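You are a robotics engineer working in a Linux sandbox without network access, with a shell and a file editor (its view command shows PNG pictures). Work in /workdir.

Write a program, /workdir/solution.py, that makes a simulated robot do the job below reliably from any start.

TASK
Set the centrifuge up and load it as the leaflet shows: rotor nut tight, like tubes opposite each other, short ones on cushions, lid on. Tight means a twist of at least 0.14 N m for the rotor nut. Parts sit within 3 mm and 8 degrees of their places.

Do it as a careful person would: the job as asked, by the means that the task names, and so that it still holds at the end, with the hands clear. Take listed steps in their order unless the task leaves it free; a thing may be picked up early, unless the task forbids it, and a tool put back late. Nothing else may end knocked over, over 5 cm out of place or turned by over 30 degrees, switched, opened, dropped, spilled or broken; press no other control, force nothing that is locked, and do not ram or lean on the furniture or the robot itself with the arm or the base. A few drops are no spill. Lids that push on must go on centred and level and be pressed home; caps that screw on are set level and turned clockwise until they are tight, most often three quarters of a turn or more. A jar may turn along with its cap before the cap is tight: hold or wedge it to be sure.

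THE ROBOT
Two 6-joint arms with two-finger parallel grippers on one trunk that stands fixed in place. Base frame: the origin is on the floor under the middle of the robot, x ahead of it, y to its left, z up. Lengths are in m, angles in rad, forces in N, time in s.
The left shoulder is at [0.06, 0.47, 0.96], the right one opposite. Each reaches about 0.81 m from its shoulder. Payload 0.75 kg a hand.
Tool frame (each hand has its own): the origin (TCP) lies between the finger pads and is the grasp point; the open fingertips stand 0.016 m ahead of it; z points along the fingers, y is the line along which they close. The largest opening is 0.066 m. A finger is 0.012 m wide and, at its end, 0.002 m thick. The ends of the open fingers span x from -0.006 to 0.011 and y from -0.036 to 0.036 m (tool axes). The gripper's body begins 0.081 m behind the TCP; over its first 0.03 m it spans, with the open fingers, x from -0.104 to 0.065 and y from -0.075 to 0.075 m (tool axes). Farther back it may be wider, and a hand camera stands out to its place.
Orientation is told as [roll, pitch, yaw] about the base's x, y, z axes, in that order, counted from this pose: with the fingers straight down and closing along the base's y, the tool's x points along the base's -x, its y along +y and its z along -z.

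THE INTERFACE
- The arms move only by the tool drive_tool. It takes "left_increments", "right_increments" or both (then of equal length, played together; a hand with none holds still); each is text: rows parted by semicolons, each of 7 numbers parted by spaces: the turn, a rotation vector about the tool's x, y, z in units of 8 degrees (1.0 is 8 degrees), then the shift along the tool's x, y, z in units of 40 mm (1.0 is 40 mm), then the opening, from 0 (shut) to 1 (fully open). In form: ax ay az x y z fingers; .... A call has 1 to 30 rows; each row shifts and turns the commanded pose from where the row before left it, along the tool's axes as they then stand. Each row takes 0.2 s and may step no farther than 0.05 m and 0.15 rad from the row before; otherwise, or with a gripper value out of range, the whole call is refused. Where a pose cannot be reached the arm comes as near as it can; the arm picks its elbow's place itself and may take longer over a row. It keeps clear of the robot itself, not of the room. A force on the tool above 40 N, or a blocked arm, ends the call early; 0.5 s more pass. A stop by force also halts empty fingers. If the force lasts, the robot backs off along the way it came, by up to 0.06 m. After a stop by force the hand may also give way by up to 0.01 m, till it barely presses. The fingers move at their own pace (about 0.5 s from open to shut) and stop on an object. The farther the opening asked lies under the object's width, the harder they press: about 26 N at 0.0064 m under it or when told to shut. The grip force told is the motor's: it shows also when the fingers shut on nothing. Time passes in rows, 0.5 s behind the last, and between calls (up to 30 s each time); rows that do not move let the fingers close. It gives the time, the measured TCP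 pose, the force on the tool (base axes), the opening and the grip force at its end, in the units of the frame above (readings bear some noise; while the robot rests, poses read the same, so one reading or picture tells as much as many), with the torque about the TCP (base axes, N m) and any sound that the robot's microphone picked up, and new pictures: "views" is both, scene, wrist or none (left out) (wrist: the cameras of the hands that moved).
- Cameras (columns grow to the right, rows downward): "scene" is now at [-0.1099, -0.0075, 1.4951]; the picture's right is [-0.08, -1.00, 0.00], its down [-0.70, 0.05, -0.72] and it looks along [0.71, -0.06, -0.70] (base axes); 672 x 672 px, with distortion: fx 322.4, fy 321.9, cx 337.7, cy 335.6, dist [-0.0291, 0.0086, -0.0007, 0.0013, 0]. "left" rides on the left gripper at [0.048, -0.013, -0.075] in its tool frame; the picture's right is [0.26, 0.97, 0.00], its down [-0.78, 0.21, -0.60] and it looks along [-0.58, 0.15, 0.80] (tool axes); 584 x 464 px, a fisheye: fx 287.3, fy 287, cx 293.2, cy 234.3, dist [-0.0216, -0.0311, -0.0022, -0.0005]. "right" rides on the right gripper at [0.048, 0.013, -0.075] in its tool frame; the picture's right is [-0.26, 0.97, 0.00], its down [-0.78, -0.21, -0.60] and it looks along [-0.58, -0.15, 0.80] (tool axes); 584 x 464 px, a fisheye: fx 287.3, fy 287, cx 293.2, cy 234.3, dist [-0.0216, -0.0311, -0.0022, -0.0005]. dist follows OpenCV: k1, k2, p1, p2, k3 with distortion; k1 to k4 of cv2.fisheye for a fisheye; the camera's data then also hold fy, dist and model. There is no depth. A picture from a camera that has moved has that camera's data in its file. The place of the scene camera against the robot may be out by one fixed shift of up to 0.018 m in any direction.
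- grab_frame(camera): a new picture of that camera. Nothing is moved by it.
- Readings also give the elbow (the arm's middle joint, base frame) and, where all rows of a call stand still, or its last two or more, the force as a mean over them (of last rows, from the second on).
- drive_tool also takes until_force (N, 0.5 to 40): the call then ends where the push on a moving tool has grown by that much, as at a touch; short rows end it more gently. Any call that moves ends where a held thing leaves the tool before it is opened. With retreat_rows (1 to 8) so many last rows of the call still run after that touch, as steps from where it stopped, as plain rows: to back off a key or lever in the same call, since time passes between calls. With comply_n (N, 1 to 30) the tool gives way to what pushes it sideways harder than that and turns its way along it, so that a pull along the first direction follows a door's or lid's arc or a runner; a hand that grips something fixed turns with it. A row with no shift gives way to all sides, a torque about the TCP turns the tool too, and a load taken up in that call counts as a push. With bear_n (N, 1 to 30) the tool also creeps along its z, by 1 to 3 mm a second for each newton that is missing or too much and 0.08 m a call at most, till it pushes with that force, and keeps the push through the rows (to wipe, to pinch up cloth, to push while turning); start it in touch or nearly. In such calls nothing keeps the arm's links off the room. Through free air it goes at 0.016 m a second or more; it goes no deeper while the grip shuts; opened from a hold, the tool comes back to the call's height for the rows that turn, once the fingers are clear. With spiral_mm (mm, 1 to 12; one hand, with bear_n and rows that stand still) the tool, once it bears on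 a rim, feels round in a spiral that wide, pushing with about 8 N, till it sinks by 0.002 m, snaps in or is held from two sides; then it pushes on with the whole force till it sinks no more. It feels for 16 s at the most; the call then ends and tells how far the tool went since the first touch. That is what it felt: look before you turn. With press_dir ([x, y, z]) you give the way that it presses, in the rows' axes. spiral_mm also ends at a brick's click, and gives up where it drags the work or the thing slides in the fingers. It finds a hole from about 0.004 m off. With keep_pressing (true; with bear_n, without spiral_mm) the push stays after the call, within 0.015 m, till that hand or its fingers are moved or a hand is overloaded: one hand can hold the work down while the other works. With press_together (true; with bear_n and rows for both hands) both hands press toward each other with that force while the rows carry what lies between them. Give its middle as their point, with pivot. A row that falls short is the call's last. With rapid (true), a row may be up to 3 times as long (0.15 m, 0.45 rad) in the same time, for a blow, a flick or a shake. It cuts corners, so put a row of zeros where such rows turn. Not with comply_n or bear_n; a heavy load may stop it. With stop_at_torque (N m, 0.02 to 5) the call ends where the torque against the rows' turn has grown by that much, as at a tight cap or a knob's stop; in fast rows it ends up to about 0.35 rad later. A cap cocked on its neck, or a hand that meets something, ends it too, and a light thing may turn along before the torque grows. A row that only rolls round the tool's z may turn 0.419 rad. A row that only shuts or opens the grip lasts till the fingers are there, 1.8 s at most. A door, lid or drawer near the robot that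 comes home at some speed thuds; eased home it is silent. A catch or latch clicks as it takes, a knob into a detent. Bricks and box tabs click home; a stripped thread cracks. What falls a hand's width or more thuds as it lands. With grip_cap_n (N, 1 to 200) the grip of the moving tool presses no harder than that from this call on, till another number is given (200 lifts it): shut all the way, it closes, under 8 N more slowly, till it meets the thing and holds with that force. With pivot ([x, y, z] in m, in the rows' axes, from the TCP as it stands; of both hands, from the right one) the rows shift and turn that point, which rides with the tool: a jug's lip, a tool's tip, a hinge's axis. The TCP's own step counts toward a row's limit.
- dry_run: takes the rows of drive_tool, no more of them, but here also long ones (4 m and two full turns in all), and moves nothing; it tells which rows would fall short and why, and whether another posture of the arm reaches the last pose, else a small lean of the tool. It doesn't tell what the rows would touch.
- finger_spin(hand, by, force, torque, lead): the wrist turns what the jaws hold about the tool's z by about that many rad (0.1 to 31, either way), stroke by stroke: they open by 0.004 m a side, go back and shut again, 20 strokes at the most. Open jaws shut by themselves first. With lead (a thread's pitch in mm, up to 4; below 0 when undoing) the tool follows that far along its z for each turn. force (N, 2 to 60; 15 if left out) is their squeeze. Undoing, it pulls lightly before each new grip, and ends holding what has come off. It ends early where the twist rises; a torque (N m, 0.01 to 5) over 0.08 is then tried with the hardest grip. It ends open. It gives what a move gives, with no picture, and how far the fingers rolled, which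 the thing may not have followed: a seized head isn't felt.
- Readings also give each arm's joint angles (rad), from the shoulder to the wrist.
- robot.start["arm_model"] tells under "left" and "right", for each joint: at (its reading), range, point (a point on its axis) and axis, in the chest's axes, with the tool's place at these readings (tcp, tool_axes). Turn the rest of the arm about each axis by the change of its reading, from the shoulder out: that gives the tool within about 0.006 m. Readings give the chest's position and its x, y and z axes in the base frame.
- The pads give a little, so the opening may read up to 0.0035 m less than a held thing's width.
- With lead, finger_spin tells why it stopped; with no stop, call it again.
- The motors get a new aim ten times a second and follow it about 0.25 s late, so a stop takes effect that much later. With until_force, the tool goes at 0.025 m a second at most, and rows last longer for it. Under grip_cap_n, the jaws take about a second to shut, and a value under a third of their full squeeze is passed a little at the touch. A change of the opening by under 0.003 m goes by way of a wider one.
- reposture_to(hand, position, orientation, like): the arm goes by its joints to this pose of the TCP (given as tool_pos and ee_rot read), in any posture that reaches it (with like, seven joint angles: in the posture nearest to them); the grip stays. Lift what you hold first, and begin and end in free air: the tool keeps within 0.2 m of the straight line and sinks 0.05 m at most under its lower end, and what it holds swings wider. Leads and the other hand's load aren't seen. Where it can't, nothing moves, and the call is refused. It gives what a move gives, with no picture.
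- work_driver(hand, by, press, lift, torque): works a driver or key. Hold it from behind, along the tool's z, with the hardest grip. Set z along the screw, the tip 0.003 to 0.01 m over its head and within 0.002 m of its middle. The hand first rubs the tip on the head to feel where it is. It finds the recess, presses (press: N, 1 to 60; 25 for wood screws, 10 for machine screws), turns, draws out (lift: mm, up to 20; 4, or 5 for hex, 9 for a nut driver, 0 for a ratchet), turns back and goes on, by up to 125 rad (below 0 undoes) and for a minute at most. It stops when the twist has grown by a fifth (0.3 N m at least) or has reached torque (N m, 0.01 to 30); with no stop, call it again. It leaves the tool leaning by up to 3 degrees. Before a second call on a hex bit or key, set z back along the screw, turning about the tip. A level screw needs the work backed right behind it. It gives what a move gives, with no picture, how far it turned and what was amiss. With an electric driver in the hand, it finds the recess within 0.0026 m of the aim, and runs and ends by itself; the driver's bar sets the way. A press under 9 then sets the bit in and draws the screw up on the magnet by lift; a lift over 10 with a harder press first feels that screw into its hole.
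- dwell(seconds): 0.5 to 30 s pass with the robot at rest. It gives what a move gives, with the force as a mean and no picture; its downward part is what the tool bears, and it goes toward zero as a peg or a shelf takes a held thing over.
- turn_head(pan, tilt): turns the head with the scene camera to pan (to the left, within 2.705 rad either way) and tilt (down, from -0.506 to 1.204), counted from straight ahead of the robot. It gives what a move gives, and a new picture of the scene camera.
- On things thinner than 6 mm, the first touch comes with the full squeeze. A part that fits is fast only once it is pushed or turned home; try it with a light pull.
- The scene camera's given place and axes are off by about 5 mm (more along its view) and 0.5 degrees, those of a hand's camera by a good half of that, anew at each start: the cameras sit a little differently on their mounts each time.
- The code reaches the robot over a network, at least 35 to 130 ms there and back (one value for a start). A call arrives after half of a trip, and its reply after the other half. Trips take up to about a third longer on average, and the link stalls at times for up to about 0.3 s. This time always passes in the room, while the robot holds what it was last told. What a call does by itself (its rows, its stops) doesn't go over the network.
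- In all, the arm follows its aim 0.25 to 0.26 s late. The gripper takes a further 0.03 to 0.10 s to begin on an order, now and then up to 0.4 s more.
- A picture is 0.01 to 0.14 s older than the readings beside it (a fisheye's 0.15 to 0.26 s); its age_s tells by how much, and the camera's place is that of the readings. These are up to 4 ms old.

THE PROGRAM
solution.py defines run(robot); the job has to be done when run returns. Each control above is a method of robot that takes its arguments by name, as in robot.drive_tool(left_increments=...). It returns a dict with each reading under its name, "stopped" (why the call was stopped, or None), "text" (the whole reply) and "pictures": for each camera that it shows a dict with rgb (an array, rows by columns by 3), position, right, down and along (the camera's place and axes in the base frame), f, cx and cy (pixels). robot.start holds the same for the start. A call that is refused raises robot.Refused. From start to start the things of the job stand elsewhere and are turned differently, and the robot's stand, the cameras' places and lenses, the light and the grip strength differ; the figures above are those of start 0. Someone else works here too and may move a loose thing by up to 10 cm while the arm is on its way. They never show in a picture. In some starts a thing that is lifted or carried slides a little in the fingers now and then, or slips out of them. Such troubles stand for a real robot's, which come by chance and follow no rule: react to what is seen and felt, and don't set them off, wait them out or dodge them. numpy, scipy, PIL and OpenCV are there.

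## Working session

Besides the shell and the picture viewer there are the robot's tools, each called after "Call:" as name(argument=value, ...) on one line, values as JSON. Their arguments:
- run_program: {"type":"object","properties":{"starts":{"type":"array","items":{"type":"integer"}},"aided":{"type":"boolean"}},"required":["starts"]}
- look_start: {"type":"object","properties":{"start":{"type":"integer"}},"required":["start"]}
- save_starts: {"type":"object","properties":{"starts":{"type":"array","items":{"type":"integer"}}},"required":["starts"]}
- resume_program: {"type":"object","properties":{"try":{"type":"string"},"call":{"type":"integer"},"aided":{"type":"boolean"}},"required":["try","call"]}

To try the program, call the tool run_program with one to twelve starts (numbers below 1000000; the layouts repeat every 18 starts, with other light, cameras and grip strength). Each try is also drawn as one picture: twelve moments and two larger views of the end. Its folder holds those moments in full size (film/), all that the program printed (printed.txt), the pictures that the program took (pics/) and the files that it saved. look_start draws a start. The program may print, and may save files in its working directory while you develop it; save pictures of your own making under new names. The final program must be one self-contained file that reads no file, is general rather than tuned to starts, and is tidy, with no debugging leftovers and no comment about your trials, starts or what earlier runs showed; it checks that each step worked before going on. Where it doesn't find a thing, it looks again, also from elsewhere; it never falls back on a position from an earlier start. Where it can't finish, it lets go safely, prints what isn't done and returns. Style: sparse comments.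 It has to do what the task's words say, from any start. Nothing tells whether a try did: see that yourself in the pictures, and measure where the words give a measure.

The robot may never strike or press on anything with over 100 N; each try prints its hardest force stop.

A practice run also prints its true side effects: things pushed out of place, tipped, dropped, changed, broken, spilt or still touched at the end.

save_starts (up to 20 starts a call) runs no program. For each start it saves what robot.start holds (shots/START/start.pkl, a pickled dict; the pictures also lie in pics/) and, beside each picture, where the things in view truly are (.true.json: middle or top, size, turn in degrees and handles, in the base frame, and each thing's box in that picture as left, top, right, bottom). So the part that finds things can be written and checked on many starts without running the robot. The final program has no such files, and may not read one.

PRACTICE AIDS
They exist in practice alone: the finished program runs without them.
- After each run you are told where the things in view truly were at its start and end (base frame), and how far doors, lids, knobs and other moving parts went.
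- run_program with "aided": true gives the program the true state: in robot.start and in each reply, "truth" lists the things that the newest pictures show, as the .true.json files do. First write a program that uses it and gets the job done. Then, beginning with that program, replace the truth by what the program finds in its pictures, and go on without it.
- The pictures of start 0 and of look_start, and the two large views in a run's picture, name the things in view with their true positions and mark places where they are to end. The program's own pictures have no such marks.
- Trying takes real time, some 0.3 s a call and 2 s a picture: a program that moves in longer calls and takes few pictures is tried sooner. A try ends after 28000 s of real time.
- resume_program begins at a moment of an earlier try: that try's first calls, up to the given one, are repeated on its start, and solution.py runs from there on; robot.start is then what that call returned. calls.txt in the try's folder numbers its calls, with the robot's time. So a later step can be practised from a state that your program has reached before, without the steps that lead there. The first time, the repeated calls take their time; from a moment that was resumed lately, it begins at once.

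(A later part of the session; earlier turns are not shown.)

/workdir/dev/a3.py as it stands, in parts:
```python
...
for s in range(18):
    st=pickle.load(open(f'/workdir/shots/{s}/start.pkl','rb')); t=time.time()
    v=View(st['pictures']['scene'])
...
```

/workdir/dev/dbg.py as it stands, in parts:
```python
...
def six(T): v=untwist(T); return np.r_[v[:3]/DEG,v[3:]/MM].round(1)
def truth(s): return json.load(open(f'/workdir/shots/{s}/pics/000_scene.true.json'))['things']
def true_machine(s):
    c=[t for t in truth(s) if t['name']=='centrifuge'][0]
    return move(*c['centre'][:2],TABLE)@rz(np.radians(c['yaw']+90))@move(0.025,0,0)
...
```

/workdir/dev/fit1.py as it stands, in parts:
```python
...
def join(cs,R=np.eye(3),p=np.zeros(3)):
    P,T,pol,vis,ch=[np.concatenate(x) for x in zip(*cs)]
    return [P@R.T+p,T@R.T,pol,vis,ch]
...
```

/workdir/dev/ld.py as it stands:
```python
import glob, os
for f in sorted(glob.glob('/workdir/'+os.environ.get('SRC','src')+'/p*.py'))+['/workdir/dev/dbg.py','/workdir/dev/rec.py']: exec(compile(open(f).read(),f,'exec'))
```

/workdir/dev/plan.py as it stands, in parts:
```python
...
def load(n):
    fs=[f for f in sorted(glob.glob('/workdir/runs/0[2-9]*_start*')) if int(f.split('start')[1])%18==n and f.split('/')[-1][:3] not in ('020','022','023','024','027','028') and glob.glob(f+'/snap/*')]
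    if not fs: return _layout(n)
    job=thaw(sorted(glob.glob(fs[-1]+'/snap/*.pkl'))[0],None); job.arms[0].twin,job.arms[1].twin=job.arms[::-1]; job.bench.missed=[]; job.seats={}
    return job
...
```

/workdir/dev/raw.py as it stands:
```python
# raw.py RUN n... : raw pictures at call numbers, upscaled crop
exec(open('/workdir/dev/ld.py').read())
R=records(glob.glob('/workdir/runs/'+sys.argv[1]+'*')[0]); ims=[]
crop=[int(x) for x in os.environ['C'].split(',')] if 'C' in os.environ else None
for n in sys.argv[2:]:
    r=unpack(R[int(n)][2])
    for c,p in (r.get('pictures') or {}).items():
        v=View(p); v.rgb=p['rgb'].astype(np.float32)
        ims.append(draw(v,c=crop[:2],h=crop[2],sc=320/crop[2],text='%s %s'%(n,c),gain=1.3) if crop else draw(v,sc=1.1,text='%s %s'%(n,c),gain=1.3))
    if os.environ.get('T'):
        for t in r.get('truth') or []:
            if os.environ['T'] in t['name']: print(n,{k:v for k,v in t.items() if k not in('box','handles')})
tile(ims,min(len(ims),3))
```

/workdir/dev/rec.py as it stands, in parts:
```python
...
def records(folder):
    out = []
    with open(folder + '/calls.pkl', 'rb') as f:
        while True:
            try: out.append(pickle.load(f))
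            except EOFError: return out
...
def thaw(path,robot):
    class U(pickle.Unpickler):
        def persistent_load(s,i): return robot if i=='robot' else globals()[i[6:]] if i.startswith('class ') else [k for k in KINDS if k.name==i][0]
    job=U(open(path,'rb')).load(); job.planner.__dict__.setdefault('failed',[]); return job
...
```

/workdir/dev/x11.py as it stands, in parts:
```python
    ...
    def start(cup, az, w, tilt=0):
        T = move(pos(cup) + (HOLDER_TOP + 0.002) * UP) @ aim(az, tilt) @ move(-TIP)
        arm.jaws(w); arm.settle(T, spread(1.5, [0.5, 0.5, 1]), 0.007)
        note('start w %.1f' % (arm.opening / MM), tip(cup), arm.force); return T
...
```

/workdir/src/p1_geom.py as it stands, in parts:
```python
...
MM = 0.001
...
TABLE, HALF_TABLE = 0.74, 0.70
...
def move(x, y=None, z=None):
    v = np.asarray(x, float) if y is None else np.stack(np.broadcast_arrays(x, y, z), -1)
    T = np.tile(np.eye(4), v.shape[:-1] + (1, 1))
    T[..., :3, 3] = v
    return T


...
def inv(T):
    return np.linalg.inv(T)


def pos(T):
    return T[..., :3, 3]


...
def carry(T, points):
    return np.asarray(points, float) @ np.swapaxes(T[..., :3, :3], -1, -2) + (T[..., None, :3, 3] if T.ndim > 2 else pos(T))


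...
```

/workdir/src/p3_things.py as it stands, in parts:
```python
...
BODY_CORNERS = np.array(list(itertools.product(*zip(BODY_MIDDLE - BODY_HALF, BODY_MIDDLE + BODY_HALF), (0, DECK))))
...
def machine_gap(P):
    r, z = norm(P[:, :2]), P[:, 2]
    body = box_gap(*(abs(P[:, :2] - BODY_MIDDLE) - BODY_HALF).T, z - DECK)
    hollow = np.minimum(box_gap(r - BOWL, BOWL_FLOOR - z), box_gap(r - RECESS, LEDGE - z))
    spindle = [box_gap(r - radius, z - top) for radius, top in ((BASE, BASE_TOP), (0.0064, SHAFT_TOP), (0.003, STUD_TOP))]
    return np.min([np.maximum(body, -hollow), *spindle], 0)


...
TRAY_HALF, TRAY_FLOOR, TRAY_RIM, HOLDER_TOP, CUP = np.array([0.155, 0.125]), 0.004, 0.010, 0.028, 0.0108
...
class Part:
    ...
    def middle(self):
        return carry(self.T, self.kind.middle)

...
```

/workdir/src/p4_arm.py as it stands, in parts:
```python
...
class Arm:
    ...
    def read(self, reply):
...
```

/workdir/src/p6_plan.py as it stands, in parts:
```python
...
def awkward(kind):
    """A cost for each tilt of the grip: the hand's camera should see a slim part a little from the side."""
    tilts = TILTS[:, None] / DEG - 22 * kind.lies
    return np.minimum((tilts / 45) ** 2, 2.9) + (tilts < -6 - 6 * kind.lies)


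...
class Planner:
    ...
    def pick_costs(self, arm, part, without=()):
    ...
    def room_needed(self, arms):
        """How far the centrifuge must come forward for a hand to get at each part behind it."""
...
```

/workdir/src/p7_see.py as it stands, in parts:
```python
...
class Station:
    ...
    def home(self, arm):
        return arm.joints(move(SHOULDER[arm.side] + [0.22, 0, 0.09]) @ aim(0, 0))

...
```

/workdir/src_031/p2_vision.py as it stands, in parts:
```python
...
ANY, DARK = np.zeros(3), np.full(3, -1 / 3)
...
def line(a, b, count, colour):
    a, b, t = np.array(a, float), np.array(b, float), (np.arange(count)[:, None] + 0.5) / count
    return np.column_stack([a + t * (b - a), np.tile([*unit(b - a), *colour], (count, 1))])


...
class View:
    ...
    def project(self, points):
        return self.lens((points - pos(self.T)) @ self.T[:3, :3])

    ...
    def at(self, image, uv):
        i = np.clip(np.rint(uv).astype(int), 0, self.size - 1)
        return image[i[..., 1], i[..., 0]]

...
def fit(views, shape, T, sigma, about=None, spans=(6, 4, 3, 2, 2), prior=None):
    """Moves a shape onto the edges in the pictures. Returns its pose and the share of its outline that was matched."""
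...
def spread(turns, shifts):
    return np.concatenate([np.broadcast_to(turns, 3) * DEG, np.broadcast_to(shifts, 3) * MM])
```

View /workdir/v/a.png

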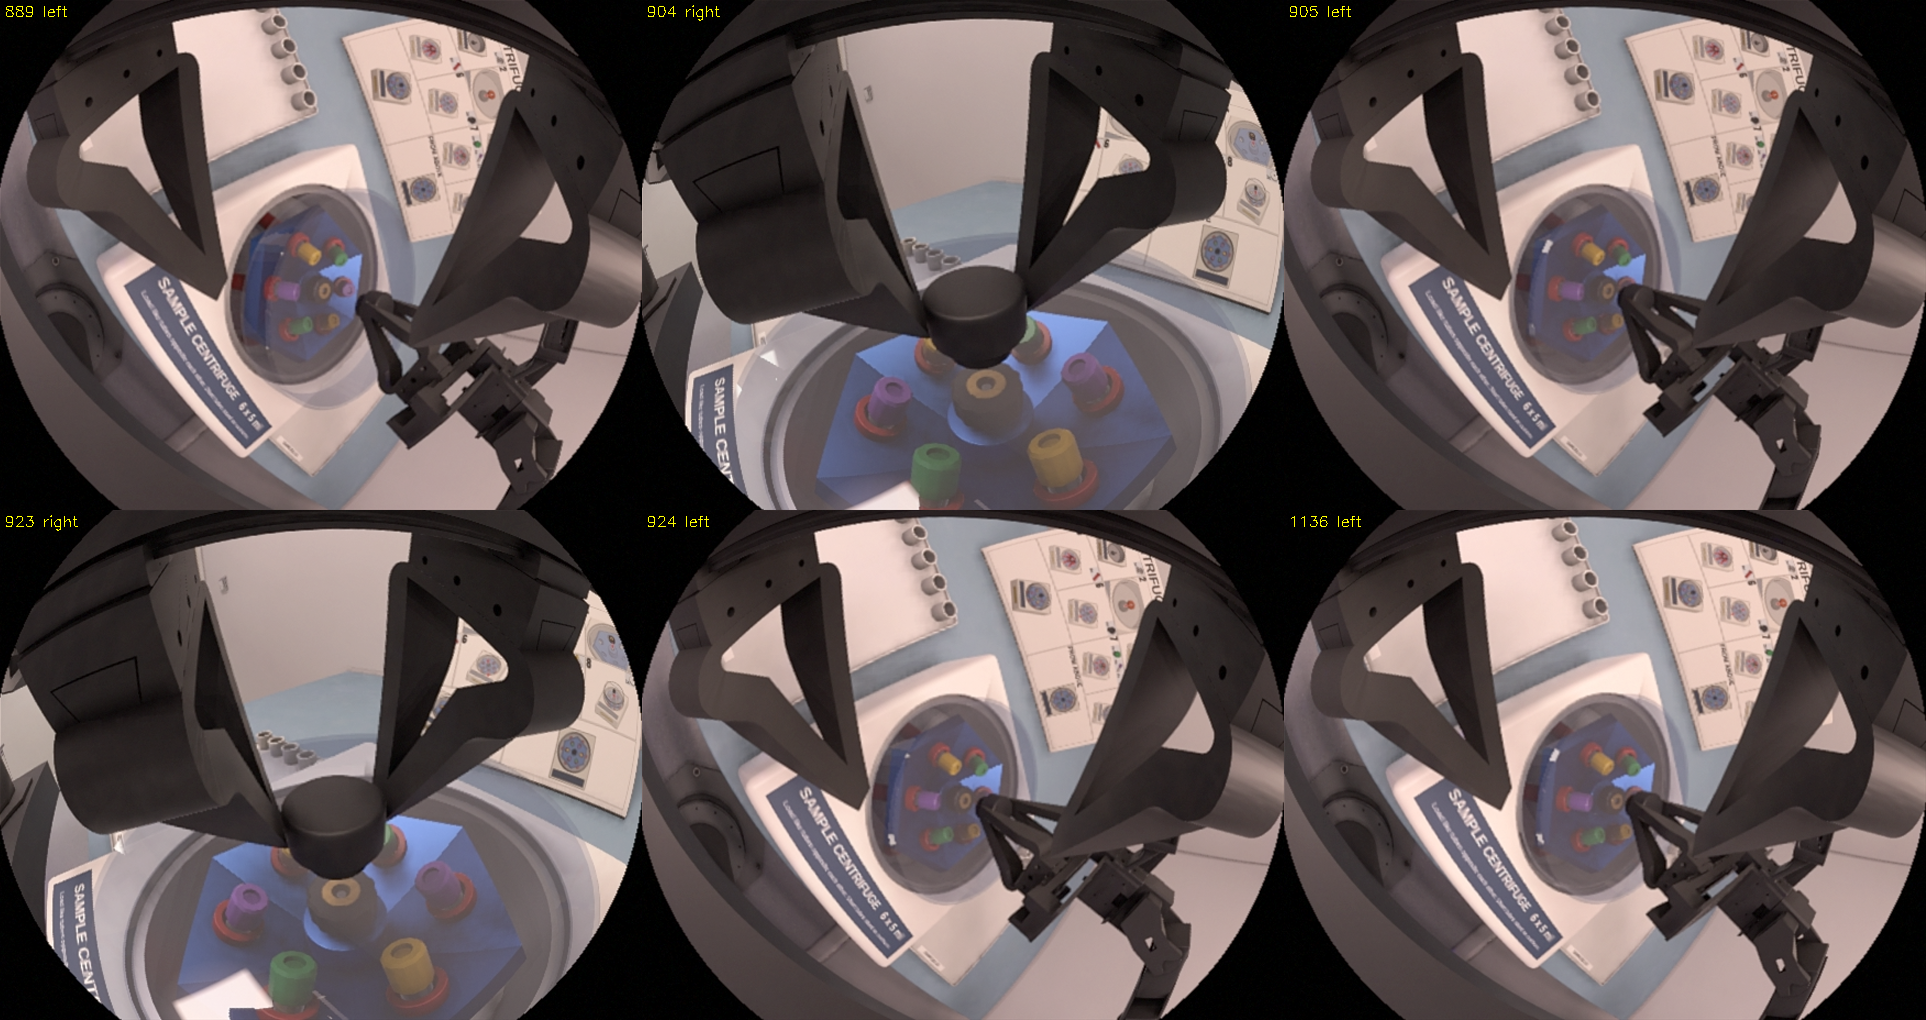

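```bash
cd /workdir; cat > /tmp/t.py <<'E'
exec(open('/workdir/dev/ld.py').read())
R=records('runs/032_start89')
for n in range(885,1153):
    r=R[n][2]
    if r.get('pictures'):
        for t in r.get('truth') or []:
            if 'lid' in t['name'] and t['centre'][2]<0.875 and t['centre'][1]>0: print(n,list(r['pictures']),{k:v for k,v in t.items() if k in('centre','tilt','foot_top_z')}, [u['centre'] for u in r['truth'] if u['name']=='rotor'])
E
python3 /tmp/t.py | head -40; grep "held\|blocked" runs/032_start89/log.txt | awk '$1>880' | sed 's/.*to seat//' | head -40
```

```text
 [  0.3   0.5 120.   -2.9  -2.5  29.6]
 [ -0.8  -1.7 129.3  -0.7  -0.7   2.5]
905 2634 blocked 0
 [  0.2  -3.2 120.4  -2.6   0.1  30.9]
 [  0.4  -1.  129.5  -0.7  -2.    3.8]
924 2680 blocked 1
 [  0.8  -4.8 120.1  -1.8   2.   27.2]
 [ -0.2  -0.7 120.   -1.    0.    3.1]
946 2741 blocked 2
 [  0.6   1.6 120.2  -2.8  -1.8  23.1]
 [ -1.1  -2.8 129.5   0.3  -2.6   7.3]
964 2790 blocked 3
 [  2.    0.9 120.2  -3.4   0.8  25. ]
 [  0.1  -0.9 129.7  -0.   -1.8   3.1]
982 2847 blocked 4
 [-2.9 -3.1 59.7  4.2 -1.  17.9]
 [ -0.4   0.1 119.8  -2.   -2.3  28.8]
 [  0.3  -1.1 129.6  -0.5  -1.7   3.7]
1025 2985 blocked 0
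 [  0.4  -5.1 120.4  -1.    1.8  30.7]
 [  0.5  -1.  129.9  -0.3  -1.2   4.2]
1046 3053 blocked 1
 [  0.2  -2.1 120.2  -3.3   0.1  25.7]
 [  0.1  -0.1 119.9  -2.   -0.6  27.2]
1057 3083 blocked 2
 [ -0.1   1.2 119.6  -3.3  -3.1  21. ]
 [ -0.2  -0.2 120.3   0.5   1.2   2.6]
1076 3144 blocked 3
 [  0.1   0.8 119.9  -2.8  -1.5  21.5]
 [ -0.2  -0.4 120.3  -1.    0.5   3.6]
1096 3206 blocked 4
 [ -0.3  -0.7 -14.9  -0.4  -2.3  22.6]
 [ -0.2   0.1 135.1  -2.8  -2.5  29.8]
 [ -0.4  -1.  134.9   0.9   0.9   0.4]
```

```bash
cd /workdir; awk '$1>=383 && $1<=482' runs/032_start63/log.txt | grep -v "anchor\|track\|settle\|  up " | cut -c1-190; awk '$1>=612 && $1<=624' runs/032_start63/log.txt | grep -v "anchor\|track\|settle" | cut -c1-200;  awk '$1>=238 && $1<=252' runs/032_start69/log.txt | grep -v "anchor\|track\|settle" | cut -c1-200
```

```text
383 1214 nut 0.91 [ 0.6  0.4 -0.  -0.2 -0.1  1.2]
383 1214 snapshot 1214
383 1219 options sleeve [0.34 0.08 0.74] [(np.float64(0.1), 'r', 'sleeve', [0.478, -0.17, 0.778])]
386 1234 far sleeve right 0.96 0.80 99 [  0.1  -0.1   0.  341.8  77.1 744. ] [ 0.2 -1.3  0.9]
386 1235   grip 0.1 [  96.7 -126.   -21.4   29.9   -0.    67.7] [ 1.05  0.81  1.2   0.16  0.75 -0.3 ]
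388 1240   near 0.94 98 [ 0.4  0.9 -0.5] [  0.3  -0.3   0.  342.2  78.  743.5]
392 1245   shut 22.1 [ 0.1 -0.   0.  -0.  -1.3 -0.3]
393 1249 place sleeve 0.1 [ 0.78  0.29  1.75 -0.11  0.79 -1.12]
401 1298   held 0.84 [78, 49, 78] [ 1.3  0.4 -0.6 -1.9 -0.4  0.4] to seat [ 0.7 -1.6 60.1 -1.3  4.6 79.6]
401 1298    lower [-0.2 -1.6] [-1.3  4.6 79.6] [-0.4  0.9  1.5] 0
402 1302    lower [-0.1  0.1] [ 1. -1. 73.] [-3.8 -3.4  0. ] 0
403 1304    lower [-0.  -0.1] [ 0.8 -0.4 66.6] [-0.1 -0.7  1.2] 0
404 1305    lower [-0.1  0. ] [ 1.4  0.2 60.5] [-1.7 -2.1  0.8] 0
405 1306    lower [ 0.2 -0.1] [ 0.9  0.5 57.3] [-0.8 -0.3  6.4] 0
406 1308    lower [ 0.2 -0.2] [ 0.8  1.2 57.3] [-4.8 -0.7  7.2] 4
408 1312    coax sle 0 V1 -0.7 [ 1.3  1.3 -0.2] [1.5 0. ] [-4.3  0.8  9.1]
410 1317    coax sle 1 V1 -0.7 [ 0.   1.8 -0.1] [-1.2  1.1] [-1.9 -1.3  6.5]
412 1321    coax sle 2 V1 -0.7 [ 1.  -0.6 -0. ] [ 0.2 -1.8] [-3.5  1.   8.9]
415 1327 blocked 0
416 1331 place sleeve 0.1 [ 0.76  0.29  1.74 -0.06  0.82 -1.21]
423 1368   held 0.89 [80, 53, 80] [-0.6  1.   0.3  0.2 -0.   0.5] to seat [-1.1  1.  60.3 -0.  -4.2 77.1]
423 1368    lower [-0.4  1.3] [-0.  -4.2 77.1] [-0.2 -0.2  1.3] 0
424 1373    lower [-0.1  0.2] [ 0.3 -0.9 70.5] [-0.3  0.3  2.2] 0
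425 1375    lower [0.1 0.3] [-0.3 -0.7 64.8] [0.5 0.4 2.1] 0
426 1376    lower [0.  0.4] [-0.2 -0.9 59.8] [-0.7 -0.8  2.6] 0
427 1378    lower [ 0.2 -0.2] [ 0.8  0.6 57.9] [-4.2 -0.3  6.9] 2
428 1380    lower [ 0.3 -0.3] [ 0.8  2.  57.7] [-9.4 -2.8  7.9] 5
430 1384    coax sle 0 V1 -0.3 [1.9 1.4 0.5] [1.5 0. ] [-3.2 -1.4  7.2]
432 1388    coax sle 1 V1 -0.3 [0.2 2.2 0.3] [-1.2  1.1] [-3.1 -1.1  7.5]
434 1393    coax sle 2 V1 -0.3 [1.  0.2 0.2] [ 0.2 -1.8] [-3.2  1.4 10.7]
437 1401 blocked 1
438 1405 place sleeve 0.1 [ 0.74  0.28  1.75 -0.    0.79 -1.34]
443 1420   held 0.86 [63, 52, 63] [-0.9  3.1  0.5  0.4  0.  -0.6] to seat [-3.5  0.3 60.2  0.4 -3.4 78.5]
443 1420    lower [-2.8  1.9] [ 0.4 -3.4 78.5] [1.6 0.2 2. ] 0
444 1424    lower [-0.2  0.4] [-0.4 -2.5 70.4] [0.8 0.5 0.6] 0
445 1425    lower [-0.  0.] [ 1.3 -1.6 65.9] [-3.1 -1.9  0.5] 0
446 1427    lower [-0.1 -0. ] [ 1.2  0.2 61.2] [-3.3 -1.9  1. ] 0
447 1428    lower [ 0.3 -0.6] [ 2.1  2.5 58.6] [-1.4 -0.6  6.6] 1
448 1431    lower [ 0.3 -0.6] [ 2.   2.5 58.7] [-5.6 -1.9  5.3] 4
450 1435    coax sle 0 V1 0.7 [2.3 1.6 0.1] [1.5 0. ] [-5.  -2.   3.8]
452 1439    coax sle 1 V1 0.7 [-1.8  0.1 -0.2] [-1.2  1.1] [-3.4 -1.1  7.5]
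454 1444    coax sle 2 V1 0.7 [ 0.3 -1.1 -0. ] [ 0.2 -1.8] [-6.7 -3.6  5.4]
457 1451 blocked 2
458 1455 place sleeve 0.1 [ 0.71  0.33  1.65  0.08  0.95 -1.67]
463 1468   held 0.83 [63, 53, 63] [-0.2  2.   0.1 -0.1  0.1 -0.1] to seat [-2.5 -0.3 75.   3.7 -5.  78.7]
463 1468    lower [-2.   1.1] [ 3.7 -5.  78.7] [0.4 0.1 1.9] 0
464 1472    lower [-0.2 -0.2] [ 1.7  1.1 74. ] [-1.   0.2  1.4] 0
465 1473    lower [ 0.1 -0.2] [-1.7 -0.6 67.1] [0.9 0.7 1.7] 0
466 1474    lower [ 0.1 -0.1] [ 0.1 -1.  60.4] [-3.8 -3.4  0. ] 0
467 1476    lower [0.1 0.1] [ 0.3  0.1 58.6] [-7.3 -3.4  4.6] 2
468 1479    lower [ 0.1 -0.3] [-0.3  1.3 54.1] [ 0.3 -0.3  1.6] 1
469 1481    lower [-0.1 -0.2] [-0.3  0.9 48.7] [-2.1 -1.9  1.4] 0
470 1483    lower [0.1 0.1] [-0.4 -0.  38.4] [-2.7 -1.6  0.6] 0
471 1485    lower [0.1 0. ] [-0.4 -0.3 28.5] [-2.7 -2.6  1.3] 0
472 1487    lower [-0.1  0.1] [-0.1 -0.4 18. ] [-4.1 -2.6  1.8] 0
473 1489    lower [-0.1  0.2] [ 0.3 -0.8  7.8] [-3.7 -2.   0.6] 0
473 1489 turn back 36.9
480 1505   after 0.96 [56, 56] [ 0.2 -0.2 -0.  -0.1  0.1  0.2] [-0.34 -0.11  0.18]
480 1505 snapshot 1505
480 1509 options sleeve [0.29 0.13 0.74] [(np.float64(0.1), 'r', 'sleeve', [0.413, -0.218, 0.778])]
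617 1907   after 0.98 [36, 56] [-0.3 -1.4 -0.   1.4 -0.2  0.5] [-0.19  0.16  0.45]
617 1907 snapshot 1908
617 1908 options sleeve [0.5  0.38 0.74] [(np.float64(1.5), 'l', 'sleeve', [0.399, -0.056, 0.778])]
619 1916 far sleeve left 0.00 0.00 0 [  0.    0.    0.  489.3 366.3 740. ] [-8.  -9.4  0.9]
619 1916 TROUBLE the sleeve is not where it was
621 1922 hunted sleeve 1 [  0.1   0.3  -0.  494.5 376.6 740. ] (np.float64(0.8368024350862638), np.float64(0.9142857142857143))
621 1923 options sleeve [0.49 0.38 0.74] [(np.float64(1.5), 'l', 'sleeve', [0.399, -0.056, 0.778])]
623 1931 far sleeve left 0.95 0.88 85 [  1.3   0.1  -0.  490.  386.  739.8] [-4.5  9.4 -0.2]
623 1931   grip 1.5 [-100.4  -77.    64.    59.9    0.    37.7] [-0.21  0.88  1.43  0.99  1.55 -2.41]
241  662   after 0.85 [240, 265] [-0.1 -0.2  0.3  0.1  0.4  0.5] [-0.07  0.51  0.5 ]
241  662 snapshot 663
241  663 options rotor nut [0.28 0.32 0.74] [(np.float64(0.7), 'l', 'rotor nut', [0.438, -0.024, 0.839])]
243  671 far rotor nut left 1.00 0.88 87 [ -0.1   0.4  -0.  281.3 322.  744. ] [-2.8 -0.5 -0.7]
243  671   grip 1.3 [-171.2  -22.5   37.9    8.3    0.    21.5] [ 0.37  0.43  2.19  0.36  0.93 -2.8 ]
245  676   near 0.06 87 [-0.9 -1.8 -1. ] [ -0.    0.6  -0.  280.4 320.1 743. ]
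245  676 TROUBLE the rotor nut is not where it was
249  684 hunted rotor nut 1 [ -0.7  -0.1   0.  309.3 243.6 744. ] (np.float64(0.9710204671731681), np.float64(1.0))
249  685 options rotor nut [0.31 0.24 0.74] [(np.float64(0.6), 'l', 'rotor nut', [0.438, -0.024, 0.839])]
251  693 far rotor nut left 1.00 0.97 87 [  0.2   0.1  -0.  312.1 244.7 744. ] [ 2.8  1.1 -0. ]
251  693   grip 0.6 [  99.4 -129.5  -17.5    7.5   -0.    21.8] [ 0.87  0.49  2.01 -0.33  0.9   2.42]
```

```bash
cd /workdir; cat > /tmp/t.py <<'E'
exec(open('/workdir/dev/ld.py').read())
R=records('runs/032_start89')
for n in (889,904,905,923,924,945,946,1024,1025,1135,1136,1140,1141,1152):
    r=R[n][2]
    print(n,R[n][0],[(t['name'][:8],t['centre'],t.get('tilt'),t.get('foot_top_z')) for t in r.get('truth') or [] if 'lid' in t['name'] or 'centri' in t['name']], len(r.get('truth') or []))
for s in (0,1,2,8,15,16,17):
    st=pickle.load(open(f'shots/{s}/start.pkl','rb')); v=View(st['pictures']['scene'])
    M=true_machine(s); y=M[1,3]
    def edge(eye): return line([0,-0.6,0],[0,0.6,0],60,-DARK)
    xs=np.arange(0.15,0.3,0.001)
    prof=[np.median([v.at(v.rgb,v.project(np.array([x,y+dy,TABLE]))) for dy in np.arange(-0.2,0.2,0.01)],0) for x in xs]
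    prof=np.array(prof); g=np.abs(np.diff(prof.sum(1))); 
    T,m=fit([v],machine_outline,M,spread([0,0,2],[20,20,0]),spans=(8,6,4,3,2,2))
    print(s,'spindle',pos(M).round(3),'seen off',(pos(T)-pos(M)).round(3),round(m,2),'steps at',xs[np.argsort(-g)[:5]].round(3),[ (t['name'],t['centre']) for t in truth(s) if 'tray' in t['name'] or 'table' in t['name']])
print([t for t in truth(8) if 'cush' in t['name']])
print([t for t in truth(7) if 'sleeve' in t['name'] and abs(t['centre'][0]-0.563)<0.003])
print(sorted({t['name'] for s in range(18) for t in truth(s)}))
E
python3 /tmp/t.py; grep -h "rotor nut\|damper" runs/032_start69/log.txt runs/032_start70/log.txt runs/032_start89/log.txt | grep " part "
```

```text
889 grab_frame [('centrifu', [0.386, 0.081, 0.794], 0, [0.74, 0.848])] 16
904 grab_frame [('centrifu', [0.386, 0.081, 0.794], 0, [0.74, 0.848])] 16
905 grab_frame [('centrifu', [0.386, 0.081, 0.794], 0, [0.74, 0.848])] 16
923 grab_frame [('centrifu', [0.386, 0.081, 0.794], 0, [0.74, 0.848])] 16
924 grab_frame [('centrifu', [0.386, 0.081, 0.794], 0, [0.74, 0.848])] 16
945 grab_frame [('centrifu', [0.386, 0.081, 0.794], 0, [0.74, 0.848])] 16
946 grab_frame [('centrifu', [0.386, 0.081, 0.794], 0, [0.74, 0.848])] 16
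1024 grab_frame [('centrifu', [0.386, 0.081, 0.794], 0, [0.74, 0.848])] 16
1025 grab_frame [('centrifu', [0.386, 0.081, 0.794], 0, [0.74, 0.848])] 16
1135 grab_frame [('centrifu', [0.386, 0.081, 0.794], 0, [0.74, 0.848])] 16
1136 grab_frame [('centrifu', [0.386, 0.081, 0.794], 0, [0.74, 0.848])] 16
1140 grab_frame [('centrifu', [0.386, 0.081, 0.794], 0, [0.74, 0.848])] 16
1141 grab_frame [('centrifu', [0.386, 0.081, 0.794], 0, [0.74, 0.848])] 16
1152 grab_frame [('centrifu', [0.386, 0.081, 0.794], 0, [0.74, 0.848])] 16
0 spindle [ 0.44 -0.04  0.74] seen off [-0. -0.  0.] 0.95 steps at [0.28 0.28 0.28 0.28 0.28] []
1 spindle [ 0.45 -0.14  0.74] seen off [ 0.01 -0.01  0.  ] 0.99 steps at [0.24 0.24 0.24 0.24 0.24] []
2 spindle [0.46 0.06 0.74] seen off [0.01 0.01 0.  ] 0.99 steps at [0.24 0.24 0.24 0.24 0.23] []
8 spindle [ 0.45 -0.01  0.74] seen off [ 0.01 -0.01  0.  ] 0.99 steps at [0.25 0.25 0.24 0.23 0.23] []
15 spindle [ 0.46 -0.03  0.74] seen off [0.01 0.01 0.  ] 0.78 steps at [0.24 0.24 0.24 0.23 0.23] []
16 spindle [ 0.44 -0.03  0.74] seen off [-0.   -0.01  0.  ] 0.9 steps at [0.23 0.23 0.23 0.23 0.21] []
17 spindle [0.44 0.07 0.74] seen off [0.01 0.02 0.  ] 0.99 steps at [0.24 0.24 0.24 0.24 0.24] []
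[{'name': 'tube cushion', 'centre': [0.261, 0.22, 0.75], 'size': [0.013, 0.013, 0.02], 'yaw': 29.0, 'tilt': 0, 'foot_top_z': [0.74, 0.76], 'box': [265, 409, 271, 416]}]
[{'name': 'tube sleeve', 'centre': [0.563, 0.205, 0.777], 'size': [0.024, 0.022, 0.066], 'yaw': -90.0, 'tilt': 0, 'foot_top_z': [0.744, 0.81], 'box': [274, 271, 282, 284]}]
['centrifuge', 'damper ring', 'purple-capped tube', 'rotor', 'short green-capped tube', 'tube cushion', 'tube sleeve', 'yellow-capped tube']
 58  282 part damper ring [7.73 0.86] [ -0.    0.3   0.  623.1 -33.8 740.2]
 58  282 part rotor nut [3.71 0.85] [  0.7  -0.8   0.  284.1 322.5 744.7]
 57  266 part damper ring [6.74 0.93] [  0.1   1.4  -0.  605.   42.1 739.9]
 57  266 part rotor nut [4.3  0.93] [  1.3  -1.2   0.  662.7 231.6 743.5]
 60  295 part damper ring [7.81 1.  ] [ -0.8  -0.1  -0.1 588.3 522.  739.3]
 60  295 part rotor nut [6.25 0.97] [ -1.3  -0.5   0.  657.8  63.9 741.1]
```

```bash
cd /workdir; cat > /tmp/t.py <<'E'
exec(open('/workdir/dev/ld.py').read())
def note(*a): pass
for run in sys.argv[1:]:
    job=thaw(sorted(glob.glob('runs/'+run+'/snap/*.pkl'))[0],None); b=job.bench; M=b.machine.T; pl=job.planner
    for a in job.arms: a.q=job.home(a)
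    needs=pl.room_needed(job.arms)
    print(run,'M',six(M),'corner',carry(M,BODY_CORNERS)[:,0].min().round(3),'trays',[six(t)[2:5] for t in b.trays])
    for part in needs:
        print(' ',part.kind.name,(part.middle()/MM).round())
        for dx in (0.02,0.038,0.055,0.07):
            row=[]
            for dy in (-0.06,-0.045,-0.03,0,0.03,0.045,0.06):
                b.machine.T=move(-dx,dy,0)@M
                worse=Part(part.kind, move(2 * MM, 0, -MM) @ part.T)
                c=min((pl.pick_costs(arm, worse, b.parts) + awkward(part.kind)).min() for arm in job.arms)
                g=min(machine_gap(carry(inv(b.machine.T), [p.middle() for p in b.parts]))-[p.kind.radius for p in b.parts])
                side=carry(b.machine.T,np.array([[x,y,0.008] for x in np.linspace(-0.17,0.12,8) for y in (-0.12,0.12)]))
                tg=min((abs(carry(inv(t),side)[:,:2])-TRAY_HALF).max(1).min() for t in b.trays)
                row.append('%5.1f(%3d,%3d)'%(c,g/MM,tg/MM))
            print('   dx',dx,' '.join(row),flush=True)
        b.machine.T=M
E
(python3 /tmp/t.py 032_start69 032_start89 032_start65 > /tmp/a.txt &) ; python3 /tmp/t.py 032_start70 032_start63 031_start67 031_start55; sleep 3; cat /tmp/a.txt
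```

```text
032_start70 M [  0.    0.    0.  441.2 -28.4 740. ] corner 0.271 trays [array([  0.8, 429.9, 243.5]), array([   0.5,  428.4, -320.7])]
  damper ring [605.  42. 745.]
   dx 0.02   5.6( 26,-13)  14.5( 41,  1)  19.2( 46, 16)  85.8( 46, 25)  78.5( 46, -4)  78.5( 46,-19)  58.5( 42,-34)
   dx 0.038   5.6( 26,-13)  10.5( 41,  1)  19.2( 56, 16)  65.5( 64, 24)  49.1( 64, -4)  50.8( 57,-19)  50.8( 42,-34)
   dx 0.055   4.4( 26,-13)   5.6( 41,  1)   5.9( 56, 16)  23.3( 81, 24)  24.2( 72, -4)  24.2( 57,-19)  24.2( 42,-34)
   dx 0.07   2.3( 26,-13)   4.9( 41,  1)   5.6( 56, 16)   6.1( 86, 24)   6.1( 72, -5)   6.1( 57,-19)   6.1( 42,-34)
  green tube [646. -23. 794.]
   dx 0.02  17.5( 26,-13)  17.5( 41,  1)  17.5( 46, 16)  17.5( 46, 25)  17.5( 46, -4)  17.5( 46,-19)  17.5( 42,-34)
   dx 0.038   3.4( 26,-13)   3.4( 41,  1)   3.4( 56, 16)   3.4( 64, 24)   3.4( 64, -4)   3.4( 57,-19)   3.4( 42,-34)
   dx 0.055   2.5( 26,-13)   2.5( 41,  1)   2.5( 56, 16)   2.5( 81, 24)   2.5( 72, -4)   2.5( 57,-19)   2.5( 42,-34)
   dx 0.07   2.5( 26,-13)   2.5( 41,  1)   2.5( 56, 16)   2.5( 86, 24)   2.5( 72, -5)   2.5( 57,-19)   2.5( 42,-34)
032_start63 M [   0.     0.     3.1  433.7 -137.8  740. ] corner 0.258 trays [array([  0.5, 434.9, 160.9]), array([-179.6,  390.6, -410.9])]
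  damper ring [630. -28. 745.]
   dx 0.02  20.5(-10,-37)  20.7(  4,-22)  24.3( 19, -9)  61.9( 28, 20)  54.8( -1, 18)  48.9(-16,  3)  44.4(-31,-11)
   dx 0.038  11.3( -9,-37)  12.5(  5,-22)  16.9( 20, -7)  19.9( 27, 20)  21.9( -2, 18)  22.4(-17,  3)  24.2(-30,-11)
   dx 0.055   4.4( -8,-35)   4.4(  6,-21)   4.4( 21, -7)   4.4( 26, 20)   4.4( -3, 17)   4.5(-13,  2)   4.6(-13,-12)
   dx 0.07   4.1( -7,-35)   4.1(  7,-20)   4.1( 22, -6)   4.4( 29, 22)   4.4(  4, 17)   4.4(  1,  2)   4.4(  1,-12)
  rotor nut [ 610. -122.  751.]
   dx 0.02  20.7(-10,-37)  12.9(  4,-22)  12.9( 19, -9)  13.9( 28, 20)  15.2( -1, 18)  22.5(-16,  3)  28.0(-31,-11)
   dx 0.038   2.4( -9,-37)   2.8(  5,-22)   3.2( 20, -7)   4.1( 27, 20)   5.1( -2, 18)   5.9(-17,  3)   6.8(-30,-11)
   dx 0.055   0.8( -8,-35)   0.8(  6,-21)   0.9( 21, -7)   0.9( 26, 20)   0.9( -3, 17)   0.9(-13,  2)   0.9(-13,-12)
   dx 0.07   0.7( -7,-35)   0.7(  7,-20)   0.7( 22, -6)   0.7( 29, 22)   0.7(  4, 17)   0.7(  1,  2)   0.7(  1,-12)
031_start67 M [  0.    0.   -1.5 463.4 -55.3 740. ] corner 0.29 trays [array([ -0.4, 435.8, 253.2]), array([  -0.5,  431.5, -316.5])]
  sleeve [655. -17. 774.]
   dx 0.02  35.6(-21,-44)  34.5( -6,-29)  33.1(  8,-15)  41.9( 38, 14)  42.8( 10, 30)  41.5( -4, 15)  40.3(-19,  1)
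   dx 0.038   8.6(-21,-45)   8.3( -6,-30)   8.3(  8,-15)   8.3( 38, 14)   8.3( 10, 30)   8.3( -4, 16)   8.3(-19,  1)
   dx 0.055   4.0(-22,-45)   4.0( -7,-30)   4.0(  7,-15)   4.0( 37, 14)   4.0( 11, 31)   4.0( -3, 16)   4.0(-18,  1)
   dx 0.07   3.1(-22,-46)   3.1( -7,-31)   3.1(  7,-16)   3.1( 37, 13)   3.1( 11, 31)   3.1( -3, 16)   3.1(-18,  2)
031_start55 M [   0.     0.     3.2  454.  -135.5  740. ] corner 0.277 trays [array([ -0.1, 440.2, 155.6]), array([  -0.2,  433.9, -415.3])]
  sleeve [621. -36. 774.]
   dx 0.02   3.6( -5,-32)   3.6(  9,-17)   3.6( 24, -2)  15.2( 54, 24)  17.6( 43,  9)  18.6( 28, -5)  18.6( 13,-20)
   dx 0.038   3.2( -4,-30)   3.6( 10,-15)   3.6( 25, -2)   5.4( 55, 26)   6.7( 42,  9)   6.1( 27, -5)   6.1( 12,-20)
   dx 0.055   1.3( -3,-30)   1.3( 11,-15)   1.3( 26,  0)   1.3( 56, 27)   1.3( 41,  9)   1.3( 26, -5)   1.3( 11,-20)
   dx 0.07   0.8( -2,-27)   0.8( 12,-15)   0.8( 27,  0)   0.8( 57, 27)   0.8( 40,  9)   0.8( 25, -5)   0.8( 10,-20)
032_start69 M [  0.    0.    0.1 462.2 -27.9 740. ] corner 0.292 trays [array([ -0.1, 419.6, 246.8]), array([  -4.5,  430.4, -303. ])]
  damper ring [623. -34. 745.]
   dx 0.02  59.2( -7,-36)  65.0(  7,-24)  73.6( 22, -9)  72.8( 39, 16)  78.2(  9,  0)  82.8( -5,-15)  95.7(-20,-30)
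   dx 0.038  49.4( -7,-37)  49.0(  7,-22)  48.3( 22,-10)  54.5( 39, 18)  67.8(  9,  0)  61.8( -5,-15)  79.0(-20,-30)
   dx 0.055  36.2( -7,-37)  36.3(  7,-24)  37.0( 22, -9)  35.1( 39, 17)  52.4(  9,  0)  52.5( -5,-15)  36.7(-20,-30)
   dx 0.07  17.9( -7,-36)  18.0(  7,-21)  18.0( 22,-10)  18.1( 39, 19)  18.2(  9,  0)  18.2( -5,-15)  13.7(-20,-30)
032_start89 M [  0.    0.   -5.5 439.4  71.7 740. ] corner 0.259 trays [array([  0.2, 430.6, 354.8]), array([   0.1,  429.9, -216.5])]
  sleeve [656. -10. 773.]
   dx 0.02   7.5(  4,-27)   7.5( 18,-12)   7.4( 33,  2)   6.2( 44, 21)   4.7( 14, -4)   3.6(  0,-19)   3.6(-14,-30)
   dx 0.038   3.6(  2,-27)   3.6( 17,-12)   3.6( 32,  2)   3.6( 46, 25)   3.6( 16, -4)   3.6(  1,-15)   3.6(-13,-30)
   dx 0.055   3.6(  0,-27)   3.6( 15,-12)   3.6( 30,  2)   3.6( 48, 25)   3.6( 18,  0)   3.6(  3,-15)   3.6(-11,-30)
   dx 0.07   3.6(  0,-27)   3.6( 14,-12)   3.6( 29,  2)   3.6( 49, 25)   3.6( 19,  0)   3.6(  4,-15)   3.6(-10,-26)
  rotor nut [658.  64. 751.]
   dx 0.02  34.9(  4,-27)  31.0( 18,-12)  27.3( 33,  2)  21.1( 44, 21)  21.1( 14, -4)  19.0(  0,-19)  16.4(-14,-30)
   dx 0.038   7.5(  2,-27)   6.7( 17,-12)   5.8( 32,  2)   5.7( 46, 25)   5.3( 16, -4)   5.0(  1,-15)   4.7(-13,-30)
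   dx 0.055   4.2(  0,-27)   4.2( 15,-12)   4.5( 30,  2)   4.2( 48, 25)   3.9( 18,  0)   3.9(  3,-15)   3.9(-11,-30)
   dx 0.07   3.9(  0,-27)   3.9( 14,-12)   3.9( 29,  2)   3.9( 49, 25)   3.9( 19,  0)   3.9(  4,-15)   3.9(-10,-26)
032_start65 M [  0.    0.   -0.4 467.9  56.1 740. ] corner 0.297 trays [array([  0.1, 427.9, 355.1]), array([   0.2,  428.8, -215.2])]
  green tube [649.  75. 794.]
   dx 0.02   5.7(-11,-34)   5.7(  3,-19)   5.7( 18, -4)  15.8( 28, 25)  12.6( -1, 22)   9.0(-16,  7)   7.9(-16, -7)
   dx 0.038   1.5(-11,-34)   4.1(  3,-19)   5.7( 18, -4)   5.7( 29, 25)   5.7(  0, 22)   5.7(-15,  7)   5.7(-21, -7)
   dx 0.055   1.3(-11,-34)   1.3(  3,-19)   1.3( 18, -4)   1.2( 29, 25)   1.2(  0, 22)   1.2(-15,  7)   1.1(-28, -7)
   dx 0.07   1.0(-11,-34)   1.0(  3,-19)   1.0( 18, -4)   1.0( 29, 25)   1.0(  0, 22)   1.0(-15,  7)   1.0(-30, -6)
```

```bash
cd /workdir; awk '$1>=302' runs/032_start62/log.txt | grep -v "settle\|cup " | cut -c1-150 | head -75; grep -n " in \|part " runs/032_start62/log.txt | head -5;  python3 dev/raw.py 032_start62 128 130 136 314 318 347 2>&1 | head
```

```text
302  750 B 28 lean check 0.46947156278589075 cost [0.71]
311  762 start [2.4 7.1 3.4] [0.26 0.97 0.  ]
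312  766 in [2.  8.  2.6] [-1.6  0.   9. ]
313  767 [([0.578, 0.27, 0.754], 0, [0.744, 0.764])]
317  773 upright [ 4.2  4.3 -1.1] [ 4.8 -0.1  8.2]
318  775 [([0.578, 0.27, 0.754], 0, [0.744, 0.764])]
319  780 shut 0.0 [ 2.9  0.8 -0.9] [ 3.5 -1.4  0.7]
322  784 lift 4 0.0 [1.6 1.7 2. ] [ 2.2 -0.6 -2.6] [([0.578, 0.27, 0.754], 0, [0.744, 0.764])]
324  786 lift 8 0.0 [1.1 1.8 5.3] [-0.3 -0.1 -3. ] [([0.578, 0.27, 0.754], 0, [0.744, 0.764])]
326  789 lift 12 0.0 [ 2.8  1.  12. ] [ 1.6 -0.7 -1.8] [([0.578, 0.27, 0.754], 0, [0.744, 0.764])]
328  791 lift 18 0.0 [ 2.4  1.1 17.4] [ 0.7 -0.1 -2.7] [([0.578, 0.27, 0.754], 0, [0.744, 0.764])]
334  800 RESULT B 28 cap 8 shut 0.0 lifted 0.0 [([0.578, 0.27, 0.754], 0, [0.744, 0.764])]
337  803 B -28 lean check 0.4694715627858908 cost [0.7]
343  811 start [-0.7 -8.3 18.2] [-0.26 -0.97 -0.  ]
344  815 in [  5.5 -10.4  17. ] [-5.7 -0.1  7.1]
345  817 [([0.578, 0.27, 0.754], 0, [0.744, 0.764])]
349  822 upright [ 1.3 -6.6 -1.1] [-8.5  3.2 10.2]
350  824 [([0.578, 0.27, 0.754], 0, [0.744, 0.764])]
351  827 STOP stopped in row 4 (left hand): the held thing left the tool; the commanded pose is now the measured one
351  827 shut 0.3 [-0.3 -1.8 -1.1] [ 1.6 -2.6  1.8]
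354  831 lift 4 0.3 [-2.  -1.3  0.6] [ 0.8 -0.2 -2.5] [([0.577, 0.269, 0.754], 0, [0.744, 0.764])]
356  833 lift 8 0.3 [-3.  -1.2  4.8] [-1.9 -0.1 -3.4] [([0.577, 0.269, 0.754], 0, [0.744, 0.764])]
358  836 lift 12 0.3 [-2.5 -1.1 10.1] [-0.4  0.7 -2.8] [([0.577, 0.269, 0.754], 0, [0.744, 0.764])]
360  838 lift 18 0.3 [-2.  -1.5 18.6] [ 8.9 -3.  -1.7] [([0.577, 0.269, 0.754], 0, [0.744, 0.764])]
366  844 RESULT B -28 cap 8 shut 0.3 lifted 0.3 [([0.577, 0.269, 0.754], 0, [0.744, 0.764])]
369  849 B 28 lean check 0.46947156278589075 cost [0.72]
377  861 start [2.3 7.4 2.9] [0.26 0.97 0.  ]
378  866 in [3.9 6.5 2.6] [ 3.2 -1.   9.1]
379  869 [([0.578, 0.269, 0.754], 0, [0.744, 0.764])]
383  876 upright [ 4.9  5.6 -1. ] [ 6.7 -1.4  7.8]
384  879 [([0.578, 0.269, 0.754], 0, [0.744, 0.764])]
385  885 shut 0.0 [ 4.3  1.6 -1. ] [ 8.8 -3.2  3. ]
388  890 lift 4 0.0 [2.1 2.3 2.2] [-2.2  0.3 -1.4] [([0.578, 0.268, 0.754], 0, [0.744, 0.764])]
390  894 lift 8 0.0 [2.8 3.  5.8] [ 8.6 -3.1 -2.1] [([0.578, 0.268, 0.754], 0, [0.744, 0.764])]
392  898 lift 12 0.0 [1.8 3.1 9.1] [-0.9  0.  -2.5] [([0.578, 0.268, 0.754], 0, [0.744, 0.764])]
394  901 lift 18 0.0 [ 2.6  2.7 16. ] [-0.4  0.5 -2.4] [([0.578, 0.268, 0.754], 0, [0.744, 0.764])]
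400  911 RESULT B 28 cap 25 shut 0.0 lifted 0.0 [([0.578, 0.268, 0.754], 0, [0.744, 0.764])]
403  916 B -28 lean check 0.4694715627858908 cost [0.69]
412  929 start [-2.4 -6.7  3.3] [-0.26 -0.97 -0.  ]
413  934 in [-1.3 -7.8  2.6] [-4.8  1.7  7. ]
414  936 [([0.578, 0.268, 0.754], 0, [0.744, 0.764])]
415  938 upright [-1.4 -8.   2.7] [-0.7 -0.6  0. ]
416  940 [([0.578, 0.268, 0.754], 0, [0.744, 0.764])]
417  945 shut 0.0 [ 0.2 -4.1  4.5] [ 5.7 -0.3  1.8]
420  949 lift 4 0.0 [-2.8 -3.7  5.3] [ 0.3 -0.6 -2.4] [([0.577, 0.262, 0.754], 0, [0.744, 0.764])]
422  953 lift 8 0.0 [-0.8 -3.2 11.4] [-0.6 -0.1 -2.2] [([0.577, 0.262, 0.754], 0, [0.744, 0.764])]
424  956 lift 12 0.0 [ 0.6 -4.7 17.8] [ 2.4 -0.3 -2.2] [([0.577, 0.262, 0.754], 0, [0.744, 0.764])]
426  959 lift 18 0.0 [-1.2 -4.4 22.1] [-0.7  0.1 -2.3] [([0.577, 0.262, 0.754], 0, [0.744, 0.764])]
432  969 RESULT B -28 cap 25 shut 0.0 lifted 0.0 [([0.577, 0.262, 0.754], 0, [0.744, 0.764])]
435  974 B 15 lean check 0.25881904510252074 cost [0.31]
442  984 start [3.7 5.9 6.3] [0.26 0.97 0.  ]
443  987 in [ 7.9  3.2 -1. ] [ 0.6 -1.7 10.6]
444  990 [([0.577, 0.262, 0.754], 0, [0.744, 0.764])]
448  996 upright [ 4.8  3.9 -0.9] [11.  -3.7  5.4]
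449  998 [([0.577, 0.262, 0.754], 0, [0.744, 0.764])]
450 1003 shut 0.1 [ 2.9  3.7 -0.9] [-2.2  0.9  0.2]
453 1008 lift 4 0.1 [1.3 4.7 1. ] [ 1.3 -1.1 -2.1] [([0.577, 0.262, 0.754], 0, [0.744, 0.764])]
455 1011 lift 8 0.1 [1.1 4.3 4.9] [-0.9  0.1 -2.7] [([0.577, 0.262, 0.754], 0, [0.744, 0.764])]
457 1014 lift 12 0.1 [ 0.2  4.7 11.3] [ 8.7 -3.6 -1.7] [([0.577, 0.262, 0.754], 0, [0.744, 0.764])]
459 1017 lift 18 0.1 [ 2.1  4.1 16. ] [-4.7  1.6 -0.8] [([0.577, 0.262, 0.754], 0, [0.744, 0.764])]
465 1025 RESULT B 15 cap 4 shut 0.1 lifted 0.1 [([0.577, 0.262, 0.754], 0, [0.744, 0.764])]
468 1030 B -15 lean check 0.25881904510252074 cost [0.15]
476 1038 start [-1.1 -6.8  1. ] [-0.26 -0.97 -0.  ]
477 1042 in [ 6.6 -7.8 -1.3] [-1.7  1.7  7.8]
478 1044 [([0.577, 0.262, 0.754], 0, [0.744, 0.764])]
482 1049 upright [ 2.4 -5.2 -1.1] [-3.4  0.7  9.8]
483 1051 [([0.577, 0.262, 0.754], 0, [0.744, 0.764])]
484 1058 shut 0.0 [-1.4 -5.9 -0.9] [ 1.6 -0.7  3.3]
487 1062 lift 4 0.0 [-3.7 -4.9  0.3] [ 1.4 -0.3 -2.2] [([0.576, 0.262, 0.754], 0, [0.744, 0.764])]
489 1066 lift 8 0.0 [-4.  -5.   4.6] [-1.8  1.2 -1.7] [([0.576, 0.262, 0.754], 0, [0.744, 0.764])]
491 1068 lift 12 0.0 [-3.  -5.3 10.8] [-1.9  0.3 -2.8] [([0.576, 0.262, 0.754], 0, [0.744, 0.764])]
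493 1072 lift 18 0.0 [-0.7 -5.9 19.4] [ 7.1 -2.6 -1.8] [([0.576, 0.262, 0.754], 0, [0.744, 0.764])]
499 1079 RESULT B -15 cap 8 shut 0.0 lifted 0.0 [([0.576, 0.262, 0.754], 0, [0.744, 0.764])]
502 1084 B 0 lean check 5.002440108338504e-33 cost [0.14]
507 1091 start [1.8 6.2 0.8] [0.26 0.97 0.  ]
14: 58  256 part rotor [5.   0.75] [  0.7   0.1  29.6 443.6 283.9 742.3]
15: 58  256 part sleeve [7.57 0.68] [  0.2   0.4  -0.  611.6 327.2 738.3]
16: 58  256 part sleeve [6.82 0.84] [ -0.2  -0.4   0.  655.4 133.5 738.4]
17: 58  256 part sleeve [5.42 0.88] [ -0.2  -0.3  -0.  620.4 187.9 738.6]
18: 58  256 part sleeve [4.77 0.79] [  0.6   0.2  -0.1 540.8 165.3 744.5]
```

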